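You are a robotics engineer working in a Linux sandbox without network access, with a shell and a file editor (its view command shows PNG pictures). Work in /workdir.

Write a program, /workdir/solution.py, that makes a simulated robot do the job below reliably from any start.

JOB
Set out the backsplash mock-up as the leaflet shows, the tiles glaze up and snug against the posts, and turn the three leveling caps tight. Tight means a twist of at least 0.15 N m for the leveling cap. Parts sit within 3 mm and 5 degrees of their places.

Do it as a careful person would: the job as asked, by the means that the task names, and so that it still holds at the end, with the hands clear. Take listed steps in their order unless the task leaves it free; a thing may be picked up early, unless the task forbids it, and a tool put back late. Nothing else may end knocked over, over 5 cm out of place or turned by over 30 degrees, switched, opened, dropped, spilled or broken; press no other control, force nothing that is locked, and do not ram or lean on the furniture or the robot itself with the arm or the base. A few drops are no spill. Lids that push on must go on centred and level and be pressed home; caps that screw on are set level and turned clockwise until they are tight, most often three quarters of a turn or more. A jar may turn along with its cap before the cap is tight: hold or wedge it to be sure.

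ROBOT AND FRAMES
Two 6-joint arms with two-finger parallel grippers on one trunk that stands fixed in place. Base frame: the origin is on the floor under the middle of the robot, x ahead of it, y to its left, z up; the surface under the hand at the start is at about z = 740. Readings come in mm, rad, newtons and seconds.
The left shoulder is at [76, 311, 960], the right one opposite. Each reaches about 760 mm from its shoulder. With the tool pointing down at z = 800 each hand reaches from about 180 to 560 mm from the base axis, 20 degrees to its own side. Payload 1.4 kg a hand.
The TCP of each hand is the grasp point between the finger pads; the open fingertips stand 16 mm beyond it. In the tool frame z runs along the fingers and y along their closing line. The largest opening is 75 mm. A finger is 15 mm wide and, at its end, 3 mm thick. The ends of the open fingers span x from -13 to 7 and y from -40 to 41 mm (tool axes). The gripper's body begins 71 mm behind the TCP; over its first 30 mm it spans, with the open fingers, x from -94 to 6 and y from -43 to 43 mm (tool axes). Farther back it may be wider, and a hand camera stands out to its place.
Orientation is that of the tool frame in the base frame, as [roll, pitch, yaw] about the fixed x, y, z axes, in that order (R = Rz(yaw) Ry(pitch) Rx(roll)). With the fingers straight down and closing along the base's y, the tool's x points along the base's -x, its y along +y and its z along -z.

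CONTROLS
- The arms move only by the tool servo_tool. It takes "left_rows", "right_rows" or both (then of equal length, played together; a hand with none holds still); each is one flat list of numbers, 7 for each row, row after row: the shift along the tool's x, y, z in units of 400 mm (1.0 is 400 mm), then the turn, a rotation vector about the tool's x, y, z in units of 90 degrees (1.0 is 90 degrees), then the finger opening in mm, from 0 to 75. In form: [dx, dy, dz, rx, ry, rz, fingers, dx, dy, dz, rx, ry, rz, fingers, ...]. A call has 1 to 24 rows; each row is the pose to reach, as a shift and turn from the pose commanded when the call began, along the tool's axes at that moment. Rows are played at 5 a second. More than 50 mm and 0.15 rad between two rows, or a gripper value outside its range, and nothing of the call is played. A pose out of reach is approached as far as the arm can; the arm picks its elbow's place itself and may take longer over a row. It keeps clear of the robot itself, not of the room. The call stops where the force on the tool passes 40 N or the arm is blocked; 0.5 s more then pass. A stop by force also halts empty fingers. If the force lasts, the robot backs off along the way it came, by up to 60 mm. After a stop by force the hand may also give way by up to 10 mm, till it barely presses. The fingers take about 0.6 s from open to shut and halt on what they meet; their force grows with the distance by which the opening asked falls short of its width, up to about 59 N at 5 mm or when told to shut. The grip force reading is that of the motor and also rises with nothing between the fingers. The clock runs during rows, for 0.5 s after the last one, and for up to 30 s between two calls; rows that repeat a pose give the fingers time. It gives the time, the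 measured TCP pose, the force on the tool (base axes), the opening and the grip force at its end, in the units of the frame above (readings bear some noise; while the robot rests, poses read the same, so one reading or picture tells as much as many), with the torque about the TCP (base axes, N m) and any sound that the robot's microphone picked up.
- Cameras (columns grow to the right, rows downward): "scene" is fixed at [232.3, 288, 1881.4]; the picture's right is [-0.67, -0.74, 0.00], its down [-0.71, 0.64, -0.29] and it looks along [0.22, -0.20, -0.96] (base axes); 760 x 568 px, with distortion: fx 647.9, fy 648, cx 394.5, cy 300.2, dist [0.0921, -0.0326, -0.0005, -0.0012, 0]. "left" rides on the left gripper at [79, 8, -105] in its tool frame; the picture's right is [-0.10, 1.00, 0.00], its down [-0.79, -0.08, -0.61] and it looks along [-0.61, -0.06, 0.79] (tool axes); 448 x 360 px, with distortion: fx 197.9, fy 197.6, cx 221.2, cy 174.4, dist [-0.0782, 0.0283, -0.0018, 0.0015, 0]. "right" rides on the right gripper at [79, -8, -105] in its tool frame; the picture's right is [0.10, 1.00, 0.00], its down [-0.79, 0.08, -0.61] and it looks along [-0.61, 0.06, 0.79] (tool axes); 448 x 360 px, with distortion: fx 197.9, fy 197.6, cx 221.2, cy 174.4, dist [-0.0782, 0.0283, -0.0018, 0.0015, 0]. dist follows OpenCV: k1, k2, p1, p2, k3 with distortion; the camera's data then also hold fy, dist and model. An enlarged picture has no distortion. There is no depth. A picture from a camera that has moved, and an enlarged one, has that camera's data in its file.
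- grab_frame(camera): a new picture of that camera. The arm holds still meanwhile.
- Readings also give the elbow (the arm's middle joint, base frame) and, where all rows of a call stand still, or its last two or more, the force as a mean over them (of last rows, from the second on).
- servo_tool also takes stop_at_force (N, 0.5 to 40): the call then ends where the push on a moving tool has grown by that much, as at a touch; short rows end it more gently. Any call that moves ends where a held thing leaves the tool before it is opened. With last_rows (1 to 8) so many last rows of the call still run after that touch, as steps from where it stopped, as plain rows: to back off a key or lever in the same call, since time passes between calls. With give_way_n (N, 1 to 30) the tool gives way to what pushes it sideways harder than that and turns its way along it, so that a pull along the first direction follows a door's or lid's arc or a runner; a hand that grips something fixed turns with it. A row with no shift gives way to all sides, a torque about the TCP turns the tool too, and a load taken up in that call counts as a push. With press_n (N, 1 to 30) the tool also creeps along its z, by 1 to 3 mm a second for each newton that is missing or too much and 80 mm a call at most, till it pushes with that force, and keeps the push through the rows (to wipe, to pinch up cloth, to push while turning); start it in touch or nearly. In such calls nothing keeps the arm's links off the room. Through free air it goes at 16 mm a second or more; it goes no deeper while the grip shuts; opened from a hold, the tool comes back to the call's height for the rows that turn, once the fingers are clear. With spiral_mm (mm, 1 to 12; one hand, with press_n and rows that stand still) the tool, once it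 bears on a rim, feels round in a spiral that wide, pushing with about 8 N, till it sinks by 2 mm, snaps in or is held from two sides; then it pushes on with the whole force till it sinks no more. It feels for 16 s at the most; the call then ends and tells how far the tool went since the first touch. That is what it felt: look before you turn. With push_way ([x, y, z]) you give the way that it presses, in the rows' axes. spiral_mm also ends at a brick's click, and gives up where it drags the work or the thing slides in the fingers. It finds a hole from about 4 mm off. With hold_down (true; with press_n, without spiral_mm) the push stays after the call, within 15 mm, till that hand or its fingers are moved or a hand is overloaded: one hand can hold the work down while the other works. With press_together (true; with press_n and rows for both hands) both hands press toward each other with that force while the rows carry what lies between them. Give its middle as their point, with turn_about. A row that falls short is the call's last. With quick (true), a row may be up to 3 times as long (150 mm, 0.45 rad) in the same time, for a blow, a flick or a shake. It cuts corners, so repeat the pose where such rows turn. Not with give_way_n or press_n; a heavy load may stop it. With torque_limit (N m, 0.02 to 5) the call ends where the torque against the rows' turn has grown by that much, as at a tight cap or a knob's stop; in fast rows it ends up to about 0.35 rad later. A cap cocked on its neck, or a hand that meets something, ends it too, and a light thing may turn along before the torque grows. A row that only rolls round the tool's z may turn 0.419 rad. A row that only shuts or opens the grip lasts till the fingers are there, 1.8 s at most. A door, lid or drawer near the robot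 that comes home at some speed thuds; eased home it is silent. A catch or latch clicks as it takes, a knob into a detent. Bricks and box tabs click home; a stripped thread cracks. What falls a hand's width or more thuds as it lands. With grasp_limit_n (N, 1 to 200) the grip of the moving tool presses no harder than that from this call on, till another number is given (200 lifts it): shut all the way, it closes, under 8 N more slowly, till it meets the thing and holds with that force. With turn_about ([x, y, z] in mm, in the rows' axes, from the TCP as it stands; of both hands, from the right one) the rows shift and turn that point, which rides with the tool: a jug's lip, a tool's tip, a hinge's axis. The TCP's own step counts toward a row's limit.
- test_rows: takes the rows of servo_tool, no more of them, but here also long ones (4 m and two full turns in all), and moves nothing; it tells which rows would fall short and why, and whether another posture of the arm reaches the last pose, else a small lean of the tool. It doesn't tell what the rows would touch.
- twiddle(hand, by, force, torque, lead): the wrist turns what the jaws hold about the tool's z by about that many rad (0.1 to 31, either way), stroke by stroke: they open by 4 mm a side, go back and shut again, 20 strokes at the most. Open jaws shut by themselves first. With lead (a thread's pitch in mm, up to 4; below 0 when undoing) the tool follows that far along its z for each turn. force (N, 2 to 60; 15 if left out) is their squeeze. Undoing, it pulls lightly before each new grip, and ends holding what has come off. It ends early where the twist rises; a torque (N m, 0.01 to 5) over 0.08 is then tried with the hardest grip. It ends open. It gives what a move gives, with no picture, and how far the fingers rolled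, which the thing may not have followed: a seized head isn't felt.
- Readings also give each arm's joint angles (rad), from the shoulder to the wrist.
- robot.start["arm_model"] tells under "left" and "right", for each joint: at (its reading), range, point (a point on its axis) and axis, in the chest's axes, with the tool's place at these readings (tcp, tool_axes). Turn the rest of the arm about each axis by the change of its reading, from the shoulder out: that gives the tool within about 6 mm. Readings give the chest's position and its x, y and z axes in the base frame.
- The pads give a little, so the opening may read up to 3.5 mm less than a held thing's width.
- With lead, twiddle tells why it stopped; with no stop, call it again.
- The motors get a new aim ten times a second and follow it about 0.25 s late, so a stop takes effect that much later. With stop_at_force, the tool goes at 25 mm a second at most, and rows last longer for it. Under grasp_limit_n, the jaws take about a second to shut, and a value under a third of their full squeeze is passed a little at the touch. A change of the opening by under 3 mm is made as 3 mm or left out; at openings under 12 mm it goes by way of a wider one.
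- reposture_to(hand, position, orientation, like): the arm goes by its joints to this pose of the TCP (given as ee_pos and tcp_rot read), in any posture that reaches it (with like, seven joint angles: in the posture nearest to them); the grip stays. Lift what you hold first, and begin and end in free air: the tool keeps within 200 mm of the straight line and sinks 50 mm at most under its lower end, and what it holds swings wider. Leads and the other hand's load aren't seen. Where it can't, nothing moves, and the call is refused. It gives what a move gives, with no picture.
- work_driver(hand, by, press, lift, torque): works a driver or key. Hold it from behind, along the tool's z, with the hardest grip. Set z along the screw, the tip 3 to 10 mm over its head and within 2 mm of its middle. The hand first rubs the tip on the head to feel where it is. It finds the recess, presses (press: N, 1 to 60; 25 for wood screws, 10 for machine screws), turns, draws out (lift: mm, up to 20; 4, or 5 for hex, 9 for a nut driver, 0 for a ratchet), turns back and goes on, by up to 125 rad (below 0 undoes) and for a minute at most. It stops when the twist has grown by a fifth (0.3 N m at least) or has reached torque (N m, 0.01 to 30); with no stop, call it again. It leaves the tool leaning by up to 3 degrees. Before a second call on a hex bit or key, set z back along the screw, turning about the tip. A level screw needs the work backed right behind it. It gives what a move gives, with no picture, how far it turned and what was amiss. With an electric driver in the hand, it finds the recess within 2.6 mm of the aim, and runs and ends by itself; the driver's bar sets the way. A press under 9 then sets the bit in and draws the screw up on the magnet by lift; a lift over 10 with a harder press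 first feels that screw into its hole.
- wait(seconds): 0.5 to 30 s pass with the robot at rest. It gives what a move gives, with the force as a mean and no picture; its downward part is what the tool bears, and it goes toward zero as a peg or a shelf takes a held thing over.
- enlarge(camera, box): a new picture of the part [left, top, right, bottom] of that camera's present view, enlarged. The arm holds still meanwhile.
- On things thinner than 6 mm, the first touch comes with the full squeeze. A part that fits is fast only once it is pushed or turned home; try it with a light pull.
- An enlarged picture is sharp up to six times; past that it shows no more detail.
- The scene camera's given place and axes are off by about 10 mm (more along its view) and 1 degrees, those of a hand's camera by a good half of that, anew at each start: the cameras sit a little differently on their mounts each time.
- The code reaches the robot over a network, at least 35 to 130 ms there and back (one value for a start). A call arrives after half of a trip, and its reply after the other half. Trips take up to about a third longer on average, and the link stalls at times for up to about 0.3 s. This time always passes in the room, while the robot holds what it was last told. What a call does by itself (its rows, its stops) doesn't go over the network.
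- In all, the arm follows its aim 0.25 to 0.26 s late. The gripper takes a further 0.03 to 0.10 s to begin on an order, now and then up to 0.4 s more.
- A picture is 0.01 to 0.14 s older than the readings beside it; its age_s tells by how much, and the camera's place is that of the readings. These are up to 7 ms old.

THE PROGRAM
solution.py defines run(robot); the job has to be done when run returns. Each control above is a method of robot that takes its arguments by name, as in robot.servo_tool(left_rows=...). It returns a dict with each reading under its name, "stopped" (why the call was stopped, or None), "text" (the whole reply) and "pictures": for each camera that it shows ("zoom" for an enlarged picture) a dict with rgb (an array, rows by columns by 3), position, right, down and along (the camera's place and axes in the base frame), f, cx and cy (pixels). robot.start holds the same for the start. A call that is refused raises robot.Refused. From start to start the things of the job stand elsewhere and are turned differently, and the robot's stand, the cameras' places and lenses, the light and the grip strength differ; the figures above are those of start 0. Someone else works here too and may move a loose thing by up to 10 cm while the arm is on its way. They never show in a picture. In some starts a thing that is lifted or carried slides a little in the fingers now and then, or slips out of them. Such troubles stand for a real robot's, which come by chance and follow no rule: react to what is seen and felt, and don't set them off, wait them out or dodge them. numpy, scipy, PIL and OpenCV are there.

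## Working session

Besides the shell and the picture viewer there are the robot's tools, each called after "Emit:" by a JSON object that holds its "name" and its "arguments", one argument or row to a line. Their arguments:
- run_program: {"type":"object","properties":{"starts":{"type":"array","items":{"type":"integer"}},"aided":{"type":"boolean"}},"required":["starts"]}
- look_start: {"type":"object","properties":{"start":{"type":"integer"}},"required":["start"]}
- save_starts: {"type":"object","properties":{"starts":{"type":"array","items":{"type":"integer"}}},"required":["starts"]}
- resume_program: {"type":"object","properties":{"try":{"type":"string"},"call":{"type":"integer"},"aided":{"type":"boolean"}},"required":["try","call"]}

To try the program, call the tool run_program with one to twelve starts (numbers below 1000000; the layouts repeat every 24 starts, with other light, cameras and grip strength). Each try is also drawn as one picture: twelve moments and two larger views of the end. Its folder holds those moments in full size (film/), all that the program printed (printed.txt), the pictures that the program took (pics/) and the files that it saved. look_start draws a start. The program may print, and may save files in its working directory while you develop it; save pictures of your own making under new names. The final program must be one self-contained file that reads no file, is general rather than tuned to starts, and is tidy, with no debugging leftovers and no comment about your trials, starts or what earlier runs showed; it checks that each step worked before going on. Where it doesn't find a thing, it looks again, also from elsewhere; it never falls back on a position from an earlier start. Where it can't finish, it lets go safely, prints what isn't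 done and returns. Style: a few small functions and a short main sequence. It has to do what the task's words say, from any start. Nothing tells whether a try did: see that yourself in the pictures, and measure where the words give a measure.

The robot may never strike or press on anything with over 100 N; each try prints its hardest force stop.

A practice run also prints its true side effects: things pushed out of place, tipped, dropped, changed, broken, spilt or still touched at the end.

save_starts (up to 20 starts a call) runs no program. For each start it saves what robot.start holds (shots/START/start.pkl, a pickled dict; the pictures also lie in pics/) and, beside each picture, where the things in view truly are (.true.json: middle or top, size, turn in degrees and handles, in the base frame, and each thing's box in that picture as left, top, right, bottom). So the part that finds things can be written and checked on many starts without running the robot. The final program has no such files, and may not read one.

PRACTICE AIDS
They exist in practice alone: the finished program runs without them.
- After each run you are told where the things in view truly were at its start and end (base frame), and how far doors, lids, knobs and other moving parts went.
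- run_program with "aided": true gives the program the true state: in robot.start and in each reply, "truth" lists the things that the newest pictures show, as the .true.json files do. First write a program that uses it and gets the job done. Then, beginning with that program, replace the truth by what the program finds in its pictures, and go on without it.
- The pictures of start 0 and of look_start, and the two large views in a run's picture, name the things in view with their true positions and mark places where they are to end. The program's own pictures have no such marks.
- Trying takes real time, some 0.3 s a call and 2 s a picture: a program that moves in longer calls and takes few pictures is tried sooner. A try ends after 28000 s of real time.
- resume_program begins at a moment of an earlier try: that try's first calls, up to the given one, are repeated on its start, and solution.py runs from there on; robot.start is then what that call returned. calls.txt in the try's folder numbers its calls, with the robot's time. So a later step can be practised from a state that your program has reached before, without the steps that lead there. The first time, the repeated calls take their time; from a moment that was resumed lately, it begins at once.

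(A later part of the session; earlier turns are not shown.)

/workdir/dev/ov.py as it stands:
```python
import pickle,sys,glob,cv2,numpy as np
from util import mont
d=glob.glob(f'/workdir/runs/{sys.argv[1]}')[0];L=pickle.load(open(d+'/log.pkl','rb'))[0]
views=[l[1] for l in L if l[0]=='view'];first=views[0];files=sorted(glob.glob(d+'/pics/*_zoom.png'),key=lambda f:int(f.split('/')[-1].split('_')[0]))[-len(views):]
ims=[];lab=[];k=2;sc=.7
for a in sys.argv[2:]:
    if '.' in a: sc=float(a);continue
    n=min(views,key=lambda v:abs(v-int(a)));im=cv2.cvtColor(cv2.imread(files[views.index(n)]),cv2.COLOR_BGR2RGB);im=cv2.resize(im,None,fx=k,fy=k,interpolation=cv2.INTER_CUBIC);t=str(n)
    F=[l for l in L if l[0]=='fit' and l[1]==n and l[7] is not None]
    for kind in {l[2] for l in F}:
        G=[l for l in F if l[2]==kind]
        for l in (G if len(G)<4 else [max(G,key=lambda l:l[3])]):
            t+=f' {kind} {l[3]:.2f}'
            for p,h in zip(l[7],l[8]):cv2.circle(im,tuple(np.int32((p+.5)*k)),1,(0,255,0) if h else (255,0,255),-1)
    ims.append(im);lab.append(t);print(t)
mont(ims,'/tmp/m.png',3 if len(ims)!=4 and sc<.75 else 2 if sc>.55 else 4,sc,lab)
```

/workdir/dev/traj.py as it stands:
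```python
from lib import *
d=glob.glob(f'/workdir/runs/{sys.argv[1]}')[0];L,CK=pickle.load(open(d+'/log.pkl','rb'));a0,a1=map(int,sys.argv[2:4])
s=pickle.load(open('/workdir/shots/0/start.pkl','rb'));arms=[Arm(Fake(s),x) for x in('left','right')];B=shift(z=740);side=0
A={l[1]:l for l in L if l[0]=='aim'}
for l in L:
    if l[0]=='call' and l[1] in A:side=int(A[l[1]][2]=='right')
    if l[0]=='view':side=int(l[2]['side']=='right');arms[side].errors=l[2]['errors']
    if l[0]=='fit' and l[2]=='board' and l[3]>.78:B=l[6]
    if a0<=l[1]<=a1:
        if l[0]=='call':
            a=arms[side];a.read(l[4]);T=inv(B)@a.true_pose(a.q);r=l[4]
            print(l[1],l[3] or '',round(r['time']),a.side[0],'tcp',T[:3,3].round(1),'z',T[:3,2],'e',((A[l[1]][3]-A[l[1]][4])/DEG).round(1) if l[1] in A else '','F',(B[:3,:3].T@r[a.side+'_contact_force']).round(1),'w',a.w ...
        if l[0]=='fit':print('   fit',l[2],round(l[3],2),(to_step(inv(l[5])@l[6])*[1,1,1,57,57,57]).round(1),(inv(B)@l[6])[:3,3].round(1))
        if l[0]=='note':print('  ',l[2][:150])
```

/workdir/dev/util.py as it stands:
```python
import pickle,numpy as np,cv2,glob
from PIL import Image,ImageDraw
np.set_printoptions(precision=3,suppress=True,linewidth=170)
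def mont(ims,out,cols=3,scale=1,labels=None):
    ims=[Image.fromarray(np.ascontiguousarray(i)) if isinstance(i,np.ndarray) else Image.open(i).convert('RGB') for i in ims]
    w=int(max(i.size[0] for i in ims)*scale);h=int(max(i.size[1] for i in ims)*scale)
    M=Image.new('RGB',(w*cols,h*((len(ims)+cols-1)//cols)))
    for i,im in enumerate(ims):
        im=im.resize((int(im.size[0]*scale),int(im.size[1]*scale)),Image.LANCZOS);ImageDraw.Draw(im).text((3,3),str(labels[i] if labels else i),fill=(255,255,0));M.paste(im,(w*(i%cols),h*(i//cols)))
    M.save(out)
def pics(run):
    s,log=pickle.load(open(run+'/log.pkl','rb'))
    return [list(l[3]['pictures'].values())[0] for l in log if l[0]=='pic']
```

```bash
cd /workdir/dev; python3 traj.py 040_start42 570 626 | grep -v "fit " | sed 's/ e .*F / F /;s/ w .* q / q /' | cut -c1-130 | awk 'NR<12 || (NR>22 && NR<30) || NR>36'; python3 traj.py 040_start27 712 719 | cut -c1-170;  python3 ov.py 040_start27 702 713 721 724 727 730
```

```text
570  1049 l tcp [ 358.8 -129.8   11.9] z [ 0.74 -0.21 -0.64] F [-3.6 -6.3 -3. ] q [-0.23  1.24 -0.78  1.22  0.83 -1.74] 
   [570 t1049] pick trim l c 2.00 lean 50  w 13.00  [ 0.9  0.   1.2  0.  -0.1  0. ]
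571  1054 l tcp [ 302.5 -169.3   53.3] z [ 0.55 -0.34 -0.76] F [-2.5 -6.2 -5. ] q [-0.25  1.28 -1.08  1.21  0.68 -1.5 ] stopped in
572 {'seconds': 1.2} 1055 l tcp [ 305.2 -162.8   59. ] z [ 0.56 -0.33 -0.76] F [-5.5 -9.6 -2.1] q [-0.25  1.27 -1.09  1.26  0.68 -
573  1057 l tcp [ 310.3 -150.8   30.7] z [ 0.58 -0.27 -0.76] F [ 5.3  9.  -8.1] q [-0.25  1.31 -1.06  1.26  0.68 -1.5 ] stopped in
574 {'seconds': 1.2} 1059 l tcp [ 304.8 -161.2   52.7] z [ 0.56 -0.32 -0.76] F [-5.2 -8.2 -1.9] q [-0.25  1.29 -1.1   1.26  0.67 -
575  1064 l tcp [ 306.7 -155.6  101.3] z [ 0.55 -0.33 -0.77] F [-4.1 -8.3 -3.4] q [-0.25  1.19 -1.09  1.33  0.67 -1.5 ] 
576  1070 l tcp [ 283.2 -119.1  143.5] z [ 0.42 -0.32 -0.85] F [ -6.1 -11.6  -0.9] q [-0.28  1.04 -1.02  1.37  0.52 -1.24] 
577  1075 l tcp [248.1 -88.2 160.4] z [ 0.25 -0.29 -0.92] F [ -4.6 -10.8   0.3] q [-0.32  0.99 -1.    1.37  0.34 -0.95] 
578  1080 l tcp [209.7 -65.5 170.2] z [ 0.06 -0.28 -0.96] F [ 3.4  5.5 -4.2] q [-0.37  0.95 -0.97  1.32  0.17 -0.66] 
579  1086 l tcp [170.6 -65.  185.1] z [-0.15 -0.31 -0.94] F [-2.6 -3.5 -0.2] q [-0.41  0.91 -0.96  1.19  0.02 -0.4 ] 
593  1135 r tcp [-318.2  380.9  264.7] z [-0.21 -0.14 -0.97] F [-0.4 -0.8  0.2] q [-0.9  -0.2   0.23  1.31 -0.   -0.01] 
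594  1138 l tcp [ 25.  -69.2  70.3] z [-0.77 -0.04 -0.63] F [ 3.7  3.9 -2.3] q [-0.5   1.04 -0.57  0.31 -0.63  0.71] 
597  1141 l tcp [ 24.3 -70.9  66.4] z [-0.76 -0.04 -0.65] F [-6.1 -7.2 -1. ] q [-0.5   1.07 -0.62  0.35 -0.62  0.72] 
598  1143 l tcp [ 32.3 -63.9  63. ] z [-0.74 -0.03 -0.67] F [-2.2 -1.4 -3.1] q [-0.5   1.05 -0.57  0.36 -0.61  0.72] 
599  1145 l tcp [ 29.4 -68.   57.8] z [-0.76 -0.04 -0.65] F [ 5.   6.4 -1.8] q [-0.5   1.06 -0.55  0.31 -0.61  0.72] 
600  1146 l tcp [ 32.9 -60.   59.2] z [-0.74 -0.03 -0.67] F [-1.4  0.1 -4.4] q [-0.51  1.03 -0.53  0.33 -0.61  0.72] 
601  1148 l tcp [ 26.3 -64.8  62. ] z [-0.76 -0.05 -0.65] F [-3.9 -4.7 -1.4] q [-0.51  1.04 -0.53  0.29 -0.61  0.72] 
608  1164 l tcp [ 241.7 -128.9   40.1] z [-0.75 -0.31 -0.59] F [ 0.2 -1.  -2.7] q [-0.1   0.79  0.1  -0.12 -0.7   0.79] 
609  1167 l tcp [ 235.6 -140.4  105.3] z [-0.76 -0.37 -0.53] F [1.1 1.4 1.5] q [-0.1   0.66  0.1  -0.1  -0.69  0.78] 
610  1170 l tcp [ 230.8 -104.   134.7] z [-0.19 -0.39 -0.9 ] F [-1.7 -4.2  0.1] q [-0.29  0.77 -0.47  0.75 -0.02  0.03] 
612  1173 l tcp [ 355.2 -110.5   65.6] z [-0.09 -0.28 -0.96] F [ 0.1 -2.5 -0.9] q [-0.04  0.8  -0.28  0.67 -0.04  0.02] 
   [613 t1173] end True [ 1.  -0.2 -1.4 -0.3 -0.1 -0.3] true-me None
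614  1178 l tcp [ 232.7 -147.    80.2] z [-0.76 -0.28 -0.58] F [ 0.7 -1.6  1.3] q [-0.1   0.79 -0.09  0.09 -0.73  0.78] 
616  1181 l tcp [ 232.  -146.3   44.5] z [-0.75 -0.28 -0.59] F [-0.2 -1.3 -1.3] q [-0.1   0.86 -0.06  0.01 -0.72  0.79] 
617  1183 l tcp [ 231.  -149.8   32.8] z [-0.75 -0.29 -0.59] F [-0.5 -3.8 -0.3] q [-0.1   0.89 -0.07 -0.03 -0.71  0.78] 
618  1186 l tcp [ 234.9 -141.2   38.7] z [-0.75 -0.27 -0.6 ] F [-1.7 -7.  -1.3] q [-0.1   0.86 -0.04 -0.   -0.72  0.79] 
619  1188 l tcp [ 234.7 -146.4   30.1] z [-0.75 -0.29 -0.59] F [-1.6 -6.4 -1.4] q [-0.1   0.88 -0.04 -0.05 -0.72  0.79] 
620  1190 l tcp [ 238.  -136.1   31.1] z [-0.75 -0.27 -0.6 ] F [-0.9 -3.9 -3.8] q [-0.1   0.86 -0.   -0.03 -0.72  0.78] 
621  1192 l tcp [ 235.7 -142.1   28.9] z [-0.76 -0.28 -0.59] F [1.6 3.6 0.1] q [-0.1   0.87 -0.01 -0.06 -0.72  0.79] 
622  1194 l tcp [ 237.6 -133.6   32.3] z [-0.75 -0.27 -0.6 ] F [-0.  -0.2 -1.5] q [-0.1   0.84  0.01 -0.04 -0.72  0.79] 
623  1197 l tcp [ 236.8 -135.6   25.3] z [-0.75 -0.28 -0.6 ] F [ 0.3  0.2 -0.5] q [-0.1   0.86  0.02 -0.08 -0.72  0.79] 
624  1199 l tcp [ 238.4 -129.1   29.8] z [-0.75 -0.27 -0.6 ] F [-1.3 -1.9 -1.4] q [-0.1   0.84  0.04 -0.07 -0.72  0.79] 
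   [624 t1199] TROUBLE the left hand does not come to rest where it should
625  1201 l tcp [ 232.8 -146.4   80.9] z [-0.76 -0.29 -0.59] F [0.6 0.7 0.4] q [-0.1   0.78 -0.07  0.08 -0.72  0.79] 
712  1285 l tcp [323.6 203.7  12.2] z [ 0.52 -0.34 -0.78] e [ 0.2 -0.4  0.5  0.3 -0.  -0.1] F [ 7.3 -4.5 -0.4] w 0.0 q [-0.41  1.15 -0.48  0.18  0.06  1.61] 
713  1288 l tcp [318.3 206.5   1.8] z [ 0.51 -0.34 -0.79] e [ 0.3  0.6  0.4  0.7 -0.7 -0. ] F [-6.8  7.3  2.7] w 0.0 q [-0.41  1.16 -0.47  0.18  0.05  1.56] 
714  1290 l tcp [317.8 206.3   0.2] z [ 0.5  -0.34 -0.79] e [ 0.3  1.9  1.3  3.6 -1.1 -0.5] F [-2.7  4.2  3.6] w 0.0 q [-0.41  1.16 -0.47  0.18  0.05  1.56] 
715  1295 l tcp [209.5 331.3  -8.1] z [ 0.48 -0.33 -0.82] e  F [ 2.4 -5.2  2.2] w 0.0 q [-0.34  0.71  0.5  -0.3   0.    1.63] 
716  1296 l tcp [208.1 332.7  -8.4] z [ 0.48 -0.33 -0.81] e [ 0.9  1.3  1.4  5.7  0.4 -1.3] F [ 1.9 -3.3  2.7] w 0.0 q [-0.34  0.71  0.51 -0.32 -0.    1.63] 
717  1298 l tcp [207.9 329.7  -6.7] z [ 0.48 -0.33 -0.81] e [ 0.4  0.1  0.2 -0.1 -0.2 -0. ] F [-2.9  2.4  0.6] w 0.0 q [-0.35  0.71  0.51 -0.32  0.    1.63] 
718  1300 l tcp [204.5 331.6  12.6] z [ 0.47 -0.32 -0.82] e [ 0.4 -0.4  0.1 -0.5 -0.   0.2] F [-0.6  0.7 -0.8] w 0.0 q [-0.35  0.64  0.51 -0.23  0.    1.62] 
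   [718 t1300] drag trim l to [539.4 192.8] got [526.  192.5]
719  1305 l tcp [190.  332.8 113.4] z [ 0.11 -0.07 -0.99] e [ 0.5 -0.8  0.8 -0.4 -0.1  0.3] F [ 4.5 -2.6  0.7] w 75.0 q [-0.26  0.84 -0.54  1.09 -0.01  0.06] 
701 trim 0.99
720 trim 0.01
721
724
727
730
```

View /tmp/m.png

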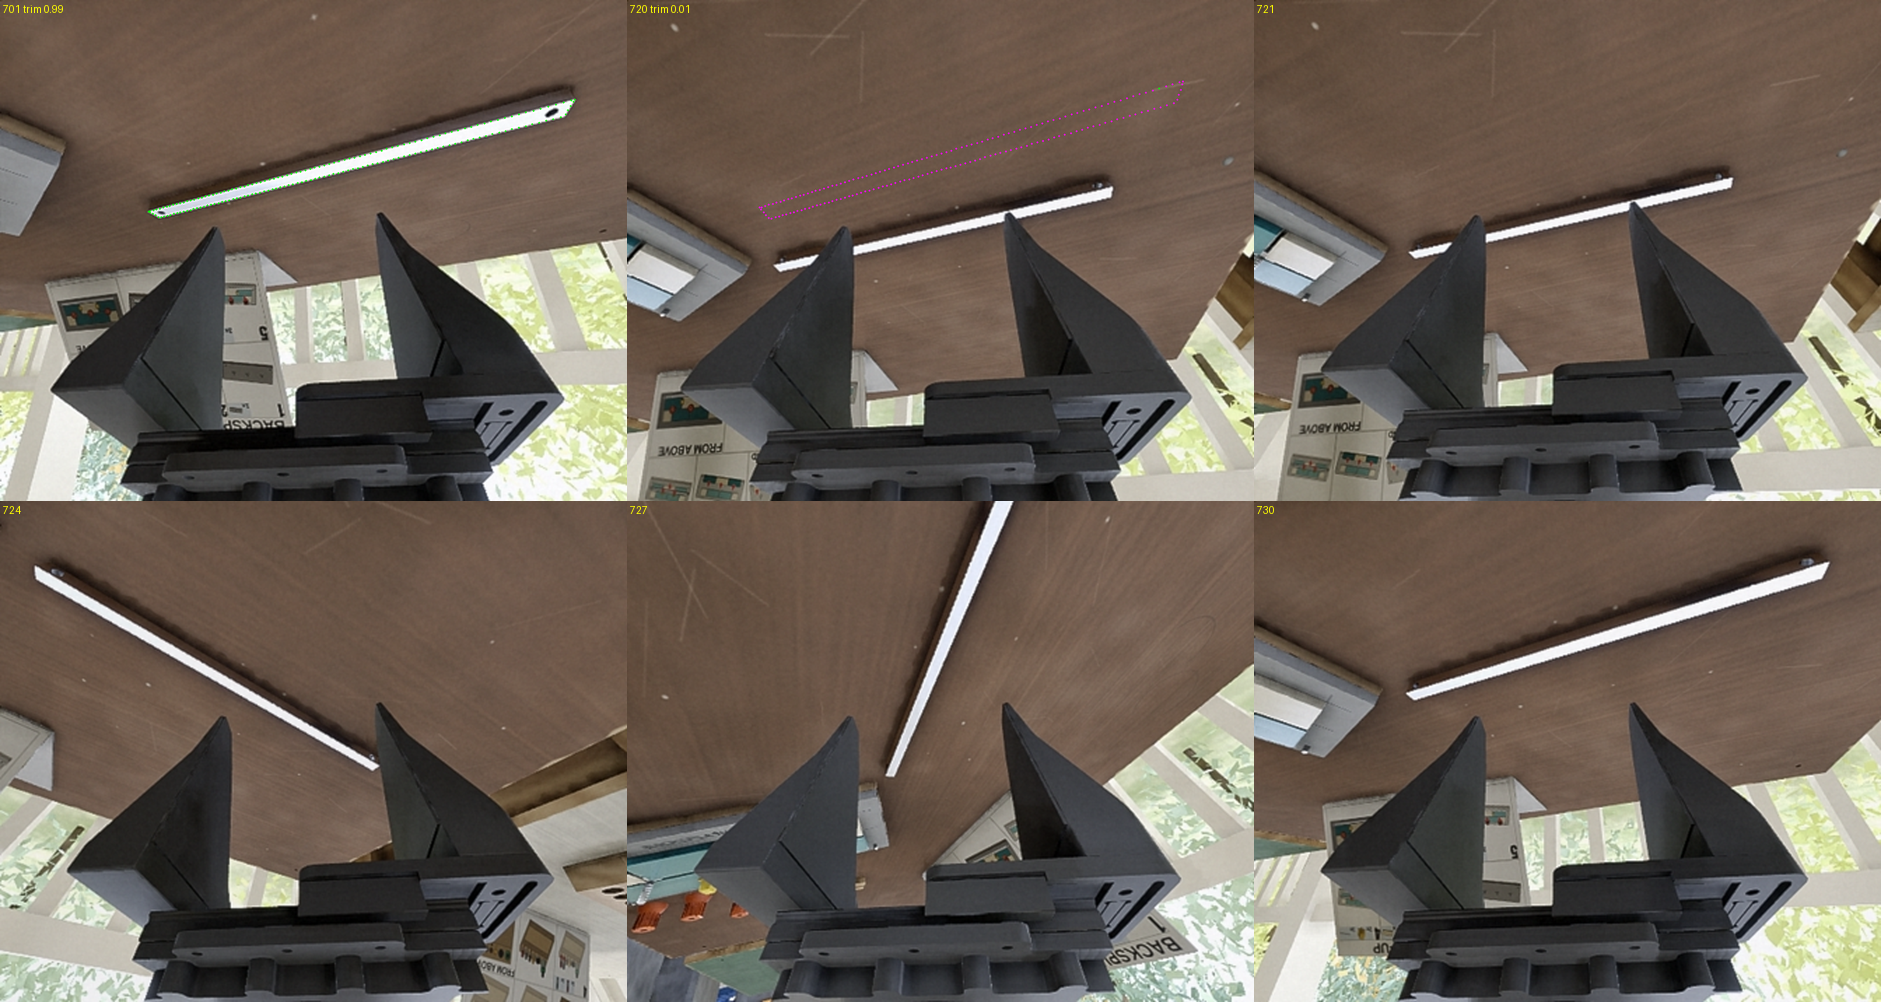

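```bash
cd /workdir/dev; wc -l src/*; ls; ls /workdir
```

```text
   81 src/10_geo.py
  140 src/20_shapes.py
  248 src/30_arm.py
  203 src/40_vision.py
   83 src/42_map.py
   36 src/44_calib.py
  282 src/50_bench.py
  286 src/60_plan.py
  414 src/70_skills.py
   59 src/80_job.py
 1832 total
build.py
cal009.pkl
cal_006_start0.pkl
cal_006_start25.pkl
chk.py
dbg.py
e1.py
e10.py
e11.py
e12.py
e13.py
e14.py
e15.py
e16.py
e2.py
e3.py
e4.py
e5.py
e6.py
e7.py
e8.py
e9.py
ed.py
full.py
jt.py
kin0.py
lib.py
log.py
m1.py
m10.py
m2.py
m3.py
m4.py
m5.py
m6.py
m7.py
m8.py
m9.py
mont.py
nocap.py
notes.py
nt.sh
ov.py
p1.py
p10.py
p11.py
p12.py
p2.py
p3.py
p4.py
p5.py
p6.py
p7.py
p8.py
p9.py
res.py
sm.sh
src
src_v17
src_v20
src_v30
src_v32
src_v33
src_v36
src_v38
t1.py
t10.py
t11.py
t12.py
t13.py
t14.py
t15.py
t16.py
t17.py
t18.py
t19.py
t2.py
t20.py
t21.py
t22.py
t23.py
t24.py
t25.py
t26.py
t27.py
t28.py
t29.py
t3.py
t30.py
t31.py
t32.py
t33.py
t34.py
t35.py
t36.py
t37.py
t38.py
t39.py
t4.py
t40.py
t41.py
t42.py
t43.py
t44.py
t45.py
t46.py
t47.py
t5.py
t6.py
t7.py
t8.py
t9.py
tl.py
traj.py
util.py
v0.py
dev
pics
runs
shots
solution.py
start0
```

```bash
cd /workdir/dev; cat src/10_geo* src/20_shapes* src/30_arm*
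```

```text
"""Sets out the backsplash mock-up: two rows of tiles, spacers, edge trim and three leveling caps.

Lengths are in mm, poses are 4x4 matrices.  The hand cameras find the parts by colour and measure
them by fitting their edges.  Every such fit also refines a model of each arm's errors, so that
moves can be planned in the true frame of the table.
"""
from collections import defaultdict, namedtuple

import cv2
import numpy as np
from numpy.linalg import inv, norm
from scipy.ndimage import gaussian_filter1d, maximum_filter1d, minimum_filter
from scipy.spatial import ConvexHull
from scipy.spatial.transform import Rotation

DEG = np.pi / 180
X, Y, Z = 0, 1, 2
UP = np.array([0.0, 0.0, 1.0])


class Trouble(Exception):
    """A step did not work out."""


# ---------------------------------------------------------------- poses (all work on stacks)

def shift(x=0.0, y=0.0, z=0.0):
    place = np.stack(np.broadcast_arrays(x, y, z), -1)
    pose = np.tile(np.eye(4), place.shape[:-1] + (1, 1))
    pose[..., :3, 3] = place
    return pose


def turn(axis, angle):
    i, j = (axis + 1) % 3, (axis + 2) % 3
    pose = np.tile(np.eye(4), np.shape(angle) + (1, 1))
    pose[..., i, i] = pose[..., j, j] = np.cos(angle)
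    pose[..., j, i], pose[..., i, j] = np.sin(angle), -np.sin(angle)
    return pose


def to_pose(step):
    """The pose of a shift and a rotation vector."""
    step = np.array(step, float)
    pose = shift(step[..., 0], step[..., 1], step[..., 2])
    pose[..., :3, :3] = Rotation.from_rotvec(step[..., 3:].reshape(-1, 3)).as_matrix().reshape(pose[..., :3, :3].shape)
    return pose


def to_step(pose):
    spin = Rotation.from_matrix(pose[..., :3, :3].reshape(-1, 3, 3)).as_rotvec()
    return np.concatenate([pose[..., :3, 3], spin.reshape(pose.shape[:-2] + (3,))], -1)


def carry(pose, points):
    """Points given in the frame `pose`, in the outer frame."""
    return np.asarray(points, float) @ np.swapaxes(pose[..., :3, :3], -1, -2) + pose[..., None, :3, 3]


def yaw_of(pose):
    return np.arctan2(pose[..., 1, 0], pose[..., 0, 0])


def flat(pose, z):
    """The level pose at height z that is nearest to `pose`."""
    return shift(pose[..., 0, 3], pose[..., 1, 3], z) @ turn(Z, yaw_of(pose))


def straight(start, end):
    """Poses along the straight way from start to end."""
    step = to_step(inv(start) @ end)
    count = int(norm(step[:3]) / 10 + norm(step[3:]) / 0.1) + 2
    return start @ to_pose(np.arange(1, count + 1)[:, None] / count * step)


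def grid(*axes):
    return [values.ravel() for values in np.meshgrid(*axes, indexing='ij')]


DOWN = turn(Y, np.pi)


# ---------------------------------------------------------------- shapes

class Solid:
    """A convex body with its faces and edges."""

    def __init__(self, corners):
        self.corners = np.array(corners, float)
        hull = ConvexHull(self.corners)
        self.faces = np.unique(hull.equations.round(6), axis=0)
        edges = []
        for i, (triangle, neighbours) in enumerate(zip(hull.simplices, hull.neighbors)):
            for k, j in enumerate(neighbours):
                normals = hull.equations[[i, j], :3]
                if i < j and normals[0] @ normals[1] < 0.9999:
                    edges.append(np.vstack([self.corners[np.delete(triangle, k)], normals]))
        self.edges = np.array(edges)

    def depth(self, points):
        """How far inside the points lie; negative outside."""
        return -(points @ self.faces[:, :3].T + self.faces[:, 3]).max(-1)

    def hides(self, points, eye, margin):
        """Whether the solid, grown by the margin, is in the way from each point to the eye."""
        start = points @ self.faces[:, :3].T + self.faces[:, 3] - margin
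        rate = (eye - points) @ self.faces[:, :3].T + 1e-9
        cross = -start / rate
        return np.where(rate < 0, cross, 0).max(1).clip(0) < np.where(rate > 0, cross, 1).min(1)


def box(x, y, z):
    return Solid(np.transpose(grid(x, y, z)))


def bevelled(x, y, bottom, top, bevel):
    """An upright box, given by half its length and width, with bevelled edges."""
    cores = [(x, y - bevel, top - bevel), (x - bevel, y, top - bevel), (x - bevel, y - bevel, top)]
    return Solid(np.vstack([box((-a, a), (-b, b), (bottom, c)).corners for a, b, c in cores]))


def lathe(rings, x=0.0, y=0.0, sides=16):
    """A round body from (radius, height) pairs."""
    angles = np.arange(sides) * 2 * np.pi / sides
    return Solid([(x + r * np.cos(a), y + r * np.sin(a), z) for r, z in rings for a in angles])


TABLE, BOARD_TOP, TILE_THICK = 740.0, 764.0, 10.0
POSTS, PINS, PIN_Y = (-104.0, 0.0, 104.0), (-165.0, 165.0), -60.0
POST_HEIGHT, PIN_HEIGHT, BLADE = 34.0, 10.0, 8.3

# The board's origin is the middle of its top; that of a part is the middle of its underside.
SHAPES = {
    'board': [box((-185, 185), (-80, 80), (-24, 0))]
    + [box((x - 11, x + 11), (-1.8, 1.8), (0, 9)) for x in POSTS]
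    + [box((x - 1.8, x + 1.8), (1.8, 12), (0, 9)) for x in POSTS]
    + [lathe([(3.8, 12), (3.8, 32), (2.5, POST_HEIGHT)], x, sides=12) for x in POSTS]
    + [lathe([(3, 0), (3, 8.5), (1.8, PIN_HEIGHT)], x, PIN_Y, sides=12) for x in PINS],
    'teal tile': [box((-50, 50), (-25, 25), (0, TILE_THICK))],
    'cream tile': [box((-50, 50), (-25, 25), (0, TILE_THICK))],
    'half tile': [box((-24, 24), (-25, 25), (0, TILE_THICK))],
    'trim': [box((-174, 174), (-7, 7), (0, 11))],
    'spacer': [box((-8.7, 8.7), (-1.3, 1.3), (0, BLADE)), box((-9.8, 9.8), (-9.8, 9.8), (BLADE, 10.5)),
               bevelled(8.5, 5.8, 10.5, 24.6, 1.4)],
    'cap': [lathe([(18.2, 0), (18.2, 2.8), (13.5, 11)], sides=24),
            lathe([(14.2, 11), (13.8, 24), (12.9, 32.5), (11.7, 35)], sides=24)],
    'block': [box((-50, 50), (-23, 23), (0, 20)), box((-12, 12), (-45, 45), (0, 7))],
}
NARROWEST = {'teal tile': 40, 'cream tile': 40, 'half tile': 38, 'trim': 7, 'spacer': 6, 'cap': 16}
WEIGHTS = {'teal tile': 1.1, 'cream tile': 1.1, 'half tile': 0.53, 'trim': 0.6, 'spacer': 0.0, 'cap': 0.1}
PRINTED_LINES = np.array([[(-172, 0, 0), (172, 0, 0)], [(-172, 52, 0), (172, 52, 0)],
                          [(-154, -46, 0), (-154, 66, 0)], [(154, -46, 0), (154, 66, 0)]], float)

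# A finger's cross-sections: tool z, tool x of the back edge, thickness.  Its front edge is at x = 7.
FINGER = np.array([(16, -5, 2.5), (-11, -33, 7.0), (-40, -64, 16.0), (-58, -105, 23.0), (-70, -105, 23.0)])
FRONT, TIP, TAPER = 7.0, 16.0, 1 / 6
FINGER_EDGES = np.array([(x, y, z) for z, back, thick in np.linspace(FINGER[0], FINGER[1], 28)
                         for x in (back, FRONT) for y in (-thick, thick)])
HAND_BODY = [box((-96, 7), (-48, 48), (-92, -66)), box((-95, -15), (-30, 30), (-150, -92))]
CAMERA_BODY = box((70, 103), (-22, 22), (-138, -105))
HAND_CORNERS = np.vstack([solid.corners for solid in HAND_BODY + [CAMERA_BODY]])


def finger_solids(opening):
    return [Solid([(x, side * (opening / 2 + y), z) for z, back, thick in FINGER[i:i + 2]
                   for x in (back, FRONT) for y in (0, thick)])
            for side in (-1, 1) for i in range(len(FINGER) - 1)]


def hand_points(opening):
    """Points on the outside of the hand, in the tool frame."""
    points = [solid.corners + 4 * np.sign(solid.corners - solid.corners.mean(0)) for solid in HAND_BODY + [CAMERA_BODY]]
    points += [(corners[:, None] + corners[None]).reshape(-1, 3) / 2 for corners in points]
    for z in (16, 12, 7, 1, -6, -14, -24, -34, -46, -58):
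        back, thick = (np.interp(-z, -FINGER[:, 0], column) for column in FINGER[:, 1:].T)
        across = np.linspace(back, FRONT, int((FRONT - back) / (6 if z > -20 else 14)) + 2)
        sides = np.outer((-1, 1), opening / 2 + np.array([0, thick])).ravel()
        points.append(np.transpose(grid(across, sides, [z])))
    return np.unique(np.vstack(points), axis=0)


class Thing:
    """A thing on the table, where it was last seen."""

    def __init__(self, kind, pose, solids=None):
        self.kind, self.pose, self.solids = kind, pose, solids or SHAPES[kind]
        self.corners = np.vstack([solid.corners for solid in self.solids])
        self.slot, self.measured = None, False

    @property
    def place(self):
        return self.pose[:3, 3]

    @property
    def points(self):
        """Its corners, and more points along its length."""
        shares = np.linspace(-1, 1, int(self.corners[:, 0].max() / 10) + 1)[1:-1]
        return np.vstack([self.corners] + [self.corners * (share, 1, 1) for share in shares])


class Relief:
    """The height of the table and of the things on it, millimetre by millimetre."""

    ORIGIN, SIZE = np.array([100, -800]), np.array([800, 1600])

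    def __init__(self, things):
        heights = np.full(self.SIZE[::-1], TABLE, np.float32)
        for corners in sorted((carry(thing.pose, solid.corners) for thing in things for solid in thing.solids),
                              key=lambda corners: corners[:, 2].max()):
            hull = cv2.convexHull(np.int32((corners[:, :2] - self.ORIGIN).round()))
            cv2.fillConvexPoly(heights, hull, float(corners[:, 2].max()))
        self.grown = {0: heights}

    def clearance(self, points, margin):
        """How far each set of points lies above all that is within the margin of it, sideways."""
        if margin not in self.grown:
            shape = cv2.MORPH_ELLIPSE if margin < 12 else cv2.MORPH_RECT
            self.grown[margin] = cv2.dilate(self.grown[0], cv2.getStructuringElement(shape, (2 * margin + 1,) * 2))
        cells = np.clip(points[..., :2] - self.ORIGIN + 0.5, 0, self.SIZE - 1).astype(int)
        return (points[..., 2] - self.grown[margin][cells[..., 1], cells[..., 0]]).min(-1)


# ---------------------------------------------------------------- the arms

LINKS = [shift(), shift(x=20), shift(z=264), shift(245, 0, 60), shift(x=74), shift()]
AXES = (Z, Y, Y, Y, Z, X)
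FLANGE = shift(166.2, 0, -44) @ turn(Y, 90 * DEG)
LOWEST = np.array([-2.4, -0.5, -1.15, -1.49, -1.49, -2.01])
HIGHEST = np.array([2.4, 1.9, 1.35, 1.49, 1.49, 2.01])
STIFF_ELBOW, TAUT_ELBOW = -0.7, -0.9
FRICTION = np.array([0.27, 0.47, 0.58, 0.47, 0.48, 0.48]) * DEG
FRICTION_PER_LOAD = np.array([0, 0.052, 0, 0, 0, 0]) * DEG
PAYLOAD_SHARE = np.array([0, 0.2, 0.2, 1, 1, 1])
NIMBLENESS = np.array([0, 0, 0, 0.6, 2, 2]) * DEG
PLAY = 0.125 * DEG
STIFFNESS = np.array([80, 80, 80, 10, 10, 10])
MASSES = [(1, 1.0, (0, 0, 132)), (2, 1.0, (122, 0, 30)), (3, 0.5, (74, 0, 0)), (5, 1.0, (56, 0, -4))]

# An arm's errors: joint offsets, sag per N m, backlash, the stand's pose and the camera's mount.
OFFSET, SAG, BACKLASH, STAND, MOUNT = (slice(i, i + 6) for i in range(0, 30, 6))
USUAL_ERRORS = np.concatenate([np.zeros(6), np.array([0, 0.05, 0.1, 0.5, 0.5, 0.3]) * DEG,
                               np.array([0.15, 0.03, 0, 0, 0.1, 0.055]) * DEG, np.zeros(12)])
ERROR_SPREAD = np.concatenate([np.array([2, 1, 1, 3, 2, 3]) * DEG, np.array([1e-3, 0.1, 0.15, 0.4, 0.4, 0.3]) * DEG,
                               np.array([0.06, 0.03, 0.03, 0.04, 0.06, 0.05]) * DEG,
                               [3, 3, 3, DEG, DEG, 0.01 * DEG], [7, 7, 7, 0.7 * DEG, 0.7 * DEG, 0.7 * DEG]])


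def link_poses(q):
    poses = [np.eye(4)]
    for i, (link, axis) in enumerate(zip(LINKS, AXES)):
        poses.append(poses[-1] @ link @ turn(axis, q[..., i]))
    return poses[1:]


def gravity_torques(q):
    links = link_poses(q)
    torques = np.zeros(q.shape)
    for link, mass, centre in MASSES:
        for i in range(link + 1):
            lever = carry(links[link], [centre])[..., 0, :] - links[i][..., :3, 3]
            torques[..., i] += (np.cross(lever, (0, 0, -9.81e-3 * mass)) * links[i][..., :3, AXES[i]]).sum(-1)
    return torques


def jacobian(q, point=(0, 0, 12)):
    """For each joint, how fast a point of the tool frame shifts and the tool turns."""
    links = np.array(link_poses(q))
    axes = links[range(6), :3, AXES]
    return np.hstack([np.cross(axes, carry(links[-1] @ FLANGE, [point]) - links[:, :3, 3]), axes])


def count_rows(path):
    """How many rows the steps between joint positions take at full pace."""
    poses = link_poses(path)[-1] @ FLANGE
    steps = to_step(inv(poses[:-1]) @ poses[1:])
    return np.maximum(norm(steps[:, :3], axis=1) / 30, norm(steps[:, 3:], axis=1) / 0.095)


def senses(sense, path):
    """Where each joint stands within its backlash, from -1 to 1, after each step of a path."""
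    found = []
    for step in np.diff(path, axis=0):
        sense = np.clip(sense + step / PLAY, -1, 1)
        found.append(sense)
    return np.array(found)


def joints_for(pose):
    """Inverse kinematics in the arm's own frame; a pose out of reach gives a straight elbow."""
    wrist = pose @ inv(FLANGE)
    swing = np.arctan2(wrist[..., 1, 3], wrist[..., 0, 3])
    wrist = turn(Z, -swing) @ wrist
    pitch = np.arctan2(-wrist[..., 2, 0], wrist[..., 0, 0])
    out, up = wrist[..., 0, 3] - 20 - 74 * np.cos(pitch), wrist[..., 2, 3] + 74 * np.sin(pitch)
    upper, fore = 264, np.hypot(245, 60)
    bend = np.arccos(np.clip((out ** 2 + up ** 2 - upper ** 2 - fore ** 2) / (2 * upper * fore), -1, 1))
    shoulder = np.arctan2(out, up) - np.arctan2(fore * np.sin(bend), upper + fore * np.cos(bend))
    elbow = bend - np.arctan2(245, 60)
    return np.stack([swing, shoulder, elbow, pitch - shoulder - elbow, np.arcsin(wrist[..., 1, 0].clip(-1, 1)),
                     np.arctan2(-wrist[..., 1, 2], wrist[..., 1, 1])], -1)


def slack(q):
    """How far the joints are from their limits."""
    return np.minimum(q - LOWEST, HIGHEST - q).min(-1)


def body_gap(tools):
    """How far the hand stays from the robot's own stand."""
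    points = carry(tools, HAND_CORNERS)
    return np.max([points[..., 0] - 175, np.abs(points[..., 1]) - 540, points[..., 2] - 1020], 0).min(-1)


class Arm:
    """One arm: its readings, the model of its errors, and its moves."""

    def __init__(self, robot, side):
        self.robot, self.side = robot, side
        self.outward = 1 if side == 'left' else -1
        self.base = shift(60, 300 * self.outward, 960)
        self.lens = turn(Z, 5.6 * DEG * self.outward) @ shift(79.6, 0, -105) @ turn(Z, 90 * DEG) @ turn(X, -37.75 * DEG)
        self.parked = np.array([0.9 * self.outward, -0.2, 0.23, 1.3, 0, 0])
        self.errors = USUAL_ERRORS.copy()
        self.sense = np.zeros(6)
        self.opening, self.straightest = 75.0, LOWEST[2]
        self.held = self.grasp = self.q = None
        self.read(robot.start)
        self.aim = self.q

    def read(self, reply):
        pose = shift(*reply[self.side + '_ee_pos'])
        pose[:3, :3] = Rotation.from_euler('xyz', reply[self.side + '_tcp_rot']).as_matrix()
        q = joints_for(inv(self.base) @ pose)
        self.q, self.sense = q, senses(self.sense, [q if self.q is None else self.q, q])[0]
        self.width = reply[self.side + '_width']
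        self.reply = reply

    def true_pose(self, q, sense=0.0, errors=None):
        """Where the tool really is when the joints read q and last moved in the given sense."""
        errors = self.errors if errors is None else errors
        bent = q + errors[..., OFFSET] + errors[..., SAG] * gravity_torques(q) - errors[..., BACKLASH] * sense
        return self.base @ to_pose(errors[..., STAND]) @ link_poses(bent)[-1] @ FLANGE

    @property
    def pose(self):
        return self.true_pose(self.q, self.sense)

    @property
    def is_parked(self):
        return np.abs(self.q - self.parked).max() < 0.1

    @property
    def camera(self):
        """The camera's true pose in the tool frame."""
        return self.lens @ to_pose(self.errors[MOUNT])

    def joints(self, pose):
        """The readings, backlash aside, at which the tool is truly at `pose`."""
        bent = joints_for(inv(self.base @ to_pose(self.errors[STAND])) @ pose)
        return bent - self.errors[OFFSET] - self.errors[SAG] * gravity_torques(bent)

    def play(self, aims, opening=None, **options):
        """Sends joint aims as rows; tells whether they were played to the end."""
        self.opening = self.opening if opening is None else opening
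        aims = np.vstack([self.aim, np.clip(aims, LOWEST - 0.03, HIGHEST + 0.03)])
        aims = np.vstack([np.linspace(start, end, int(rows / 1.5) + 2)[1:] for start, end, rows in zip(aims, aims[1:], count_rows(aims))])
        for first in range(0, len(aims), 24):
            poses = link_poses(np.vstack([self.aim, aims[first:first + 24]]))[-1] @ FLANGE
            steps = to_step(inv(poses[0]) @ poses[1:]) / np.repeat([400, np.pi / 2], 3)
            rows = np.column_stack([steps, np.full(len(steps), self.opening)])
            self.read(self.robot.servo_tool(**{self.side + '_rows': rows.ravel().tolist()}, **options))
            done = not self.reply['stopped'] and 'out of reach' not in self.reply['text']
            self.aim = aims[first:first + 24][-1] if done else self.q
            if 'force' in str(self.reply['stopped']) and self.q[2] < TAUT_ELBOW:
                self.straightest = max(self.straightest, self.q[2] + 0.04)
            self.check_hold()
            if not done:
                return False
        return True

    def check_hold(self):
        thing = self.held
        if thing and (self.width < NARROWEST[thing.kind] or 'left the tool' in str(self.reply['stopped'])):
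            thing.pose, thing.slot, thing.measured, self.held = flat(self.pose @ self.grasp, TABLE), None, False, None
            raise Trouble('the %s is not in the fingers' % thing.kind)

    def lead(self, q, heading=0, force=(0, 0, 0)):
        """How far the aims must be ahead of the joints to move them, bear the load and exert a force."""
        torques = jacobian(q)[:, :len(force)] @ force
        if self.held:
            torques += PAYLOAD_SHARE * jacobian(q, self.grasp[:3, 3])[:, Z] * WEIGHTS[self.held.kind]
        return heading * (FRICTION + FRICTION_PER_LOAD * np.abs(gravity_torques(q))) + torques / 1000 / STIFFNESS

    def follow(self, path, opening=None, pace=1.0, force=(0, 0, 0), relax=True, **options):
        """Moves through joint positions; tells whether nothing stopped it."""
        sense, backlash = self.sense, self.errors[BACKLASH]
        path = np.vstack([self.q - backlash * sense, path])
        rows = count_rows(path) / pace * (1 + 8 * np.maximum(STIFF_ELBOW - path[1:, 2], 0) * min(pace, 1))
        time = np.append(0, np.cumsum(rows + 1e-9))
        ticks = np.linspace(0, time[-1], int(time[-1]) + 2)
        path = np.column_stack([np.interp(ticks, time, joint) for joint in path.T])
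        headings = senses(0, 1.5 * path)
        path += backlash * np.vstack([sense, senses(sense, 2 * path)])
        aims = [q + self.lead(q, heading, force) for q, heading in zip(path[1:], headings)]
        run_up = np.linspace(self.aim, aims[0], int(count_rows(np.array([self.aim, aims[0]]))[0] / max(pace * 1.3, 0.45)) + 2)
        aims = [*run_up[1:-1], *aims, aims[-1], aims[-1]] + [path[-1] + self.lead(path[-1], 0, force)] * relax
        done = self.play(np.array(aims), opening, **options)
        if path[:, 2].min() < STIFF_ELBOW - 0.15:
            self.read(self.robot.wait(seconds=1.2))
        if done:
            self.sense = senses(sense, path + np.linspace(0, self.q - path[-1], len(path)))[-1]
        return done

    def glide(self, *poses, pace=0.3, **options):
        """Moves the tool along straight lines through the poses."""
        starts = (self.pose,) + poses
        return self.follow(np.vstack([self.joints(straight(*ends)) for ends in zip(starts, poses)]), pace=pace, **options)

    def settle_at(self, pose):
        """Glides down to a pose in free air; if it comes to rest too far off, it rises and allows for that."""
        aim = pose
        for leeway in (1, 1.3, 1.6, 2):
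            self.glide(aim)
            miss = (self.pose - pose)[:3, 3]
            if np.all(np.abs(miss) < leeway * np.array([3.5, 3.5, 1.8])):
                return
            aim = shift(*-0.7 * miss.clip(-6, (6, 6, 3))) @ aim
            self.glide(shift(z=16) @ aim)
        raise Trouble('the %s hand does not come to rest where it should' % self.side)

    def steer(self, pose, within, frame=np.eye(4)):
        """Aims a dip at a pose, within x, y and degrees in a level frame, by short pushes of the wrist joints."""
        extra = np.zeros((2, 6))
        rest = np.clip(self.aim, *(self.q + self.lead(self.q, side) for side in (-0.5, 0.5)))
        for _ in range(10):
            rates = jacobian(self.q, (0, 0, 0))
            weights = np.zeros((3, 6))
            weights[:2, :3] = frame[:3, :2].T @ (np.eye(3) - np.outer(rates[1, :3] / rates[1, Z], UP))
            weights[2, 5] = 1 / DEG
            weights /= np.array(within)[:, None]
            miss = weights @ np.append((pose - self.pose)[:3, 3], to_step(pose @ inv(self.pose))[3:])
            if np.abs(miss).max() < 1:
                return
            rates = weights @ rates.T * NIMBLENESS
            need = NIMBLENESS * np.linalg.solve(rates.T @ rates + np.eye(6), rates.T @ miss)
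            need /= max(1, np.abs(need).max() / (2.5 * DEG))
            need[np.abs(need) < min(0.08 * DEG, 0.5 * np.abs(need).max())] = 0
            heading, goal = np.sign(need), self.q + need
            side = (np.int32(heading > 0), range(6))
            rest = np.where(heading, goal + self.lead(goal), rest)
            push = rest + self.lead(goal, heading) - self.lead(goal) + heading * extra[side]
            self.play(np.array([push, push, rest]))
            extra[side] += np.clip(0.8 * heading * (goal - self.q), -0.2 * DEG, 0.25 * DEG)

    def dip(self, height):
        """Lowers the tool to a height, or till it bears on something, by the shoulder alone, which keeps it best on its course."""
        shoulder = np.eye(6)[1]
        start = self.aim + shoulder * (self.q + self.lead(self.q, 1) - self.aim)
        for share in (0.6, 1, 1.4):
            depth = share * (self.pose[Z, 3] - height)
            if depth > 0.7 * share:
                end = start + shoulder * depth / -jacobian(self.q)[1, Z]
                self.play(np.vstack([np.linspace(start, end, int(depth / 2) + 2), end]))
                start = self.aim
        self.play(np.array([self.aim + shoulder * (self.q + self.lead(self.q) - self.aim)]))

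    def grip(self, opening, **options):
        self.play(self.aim[None], opening, **options)
```

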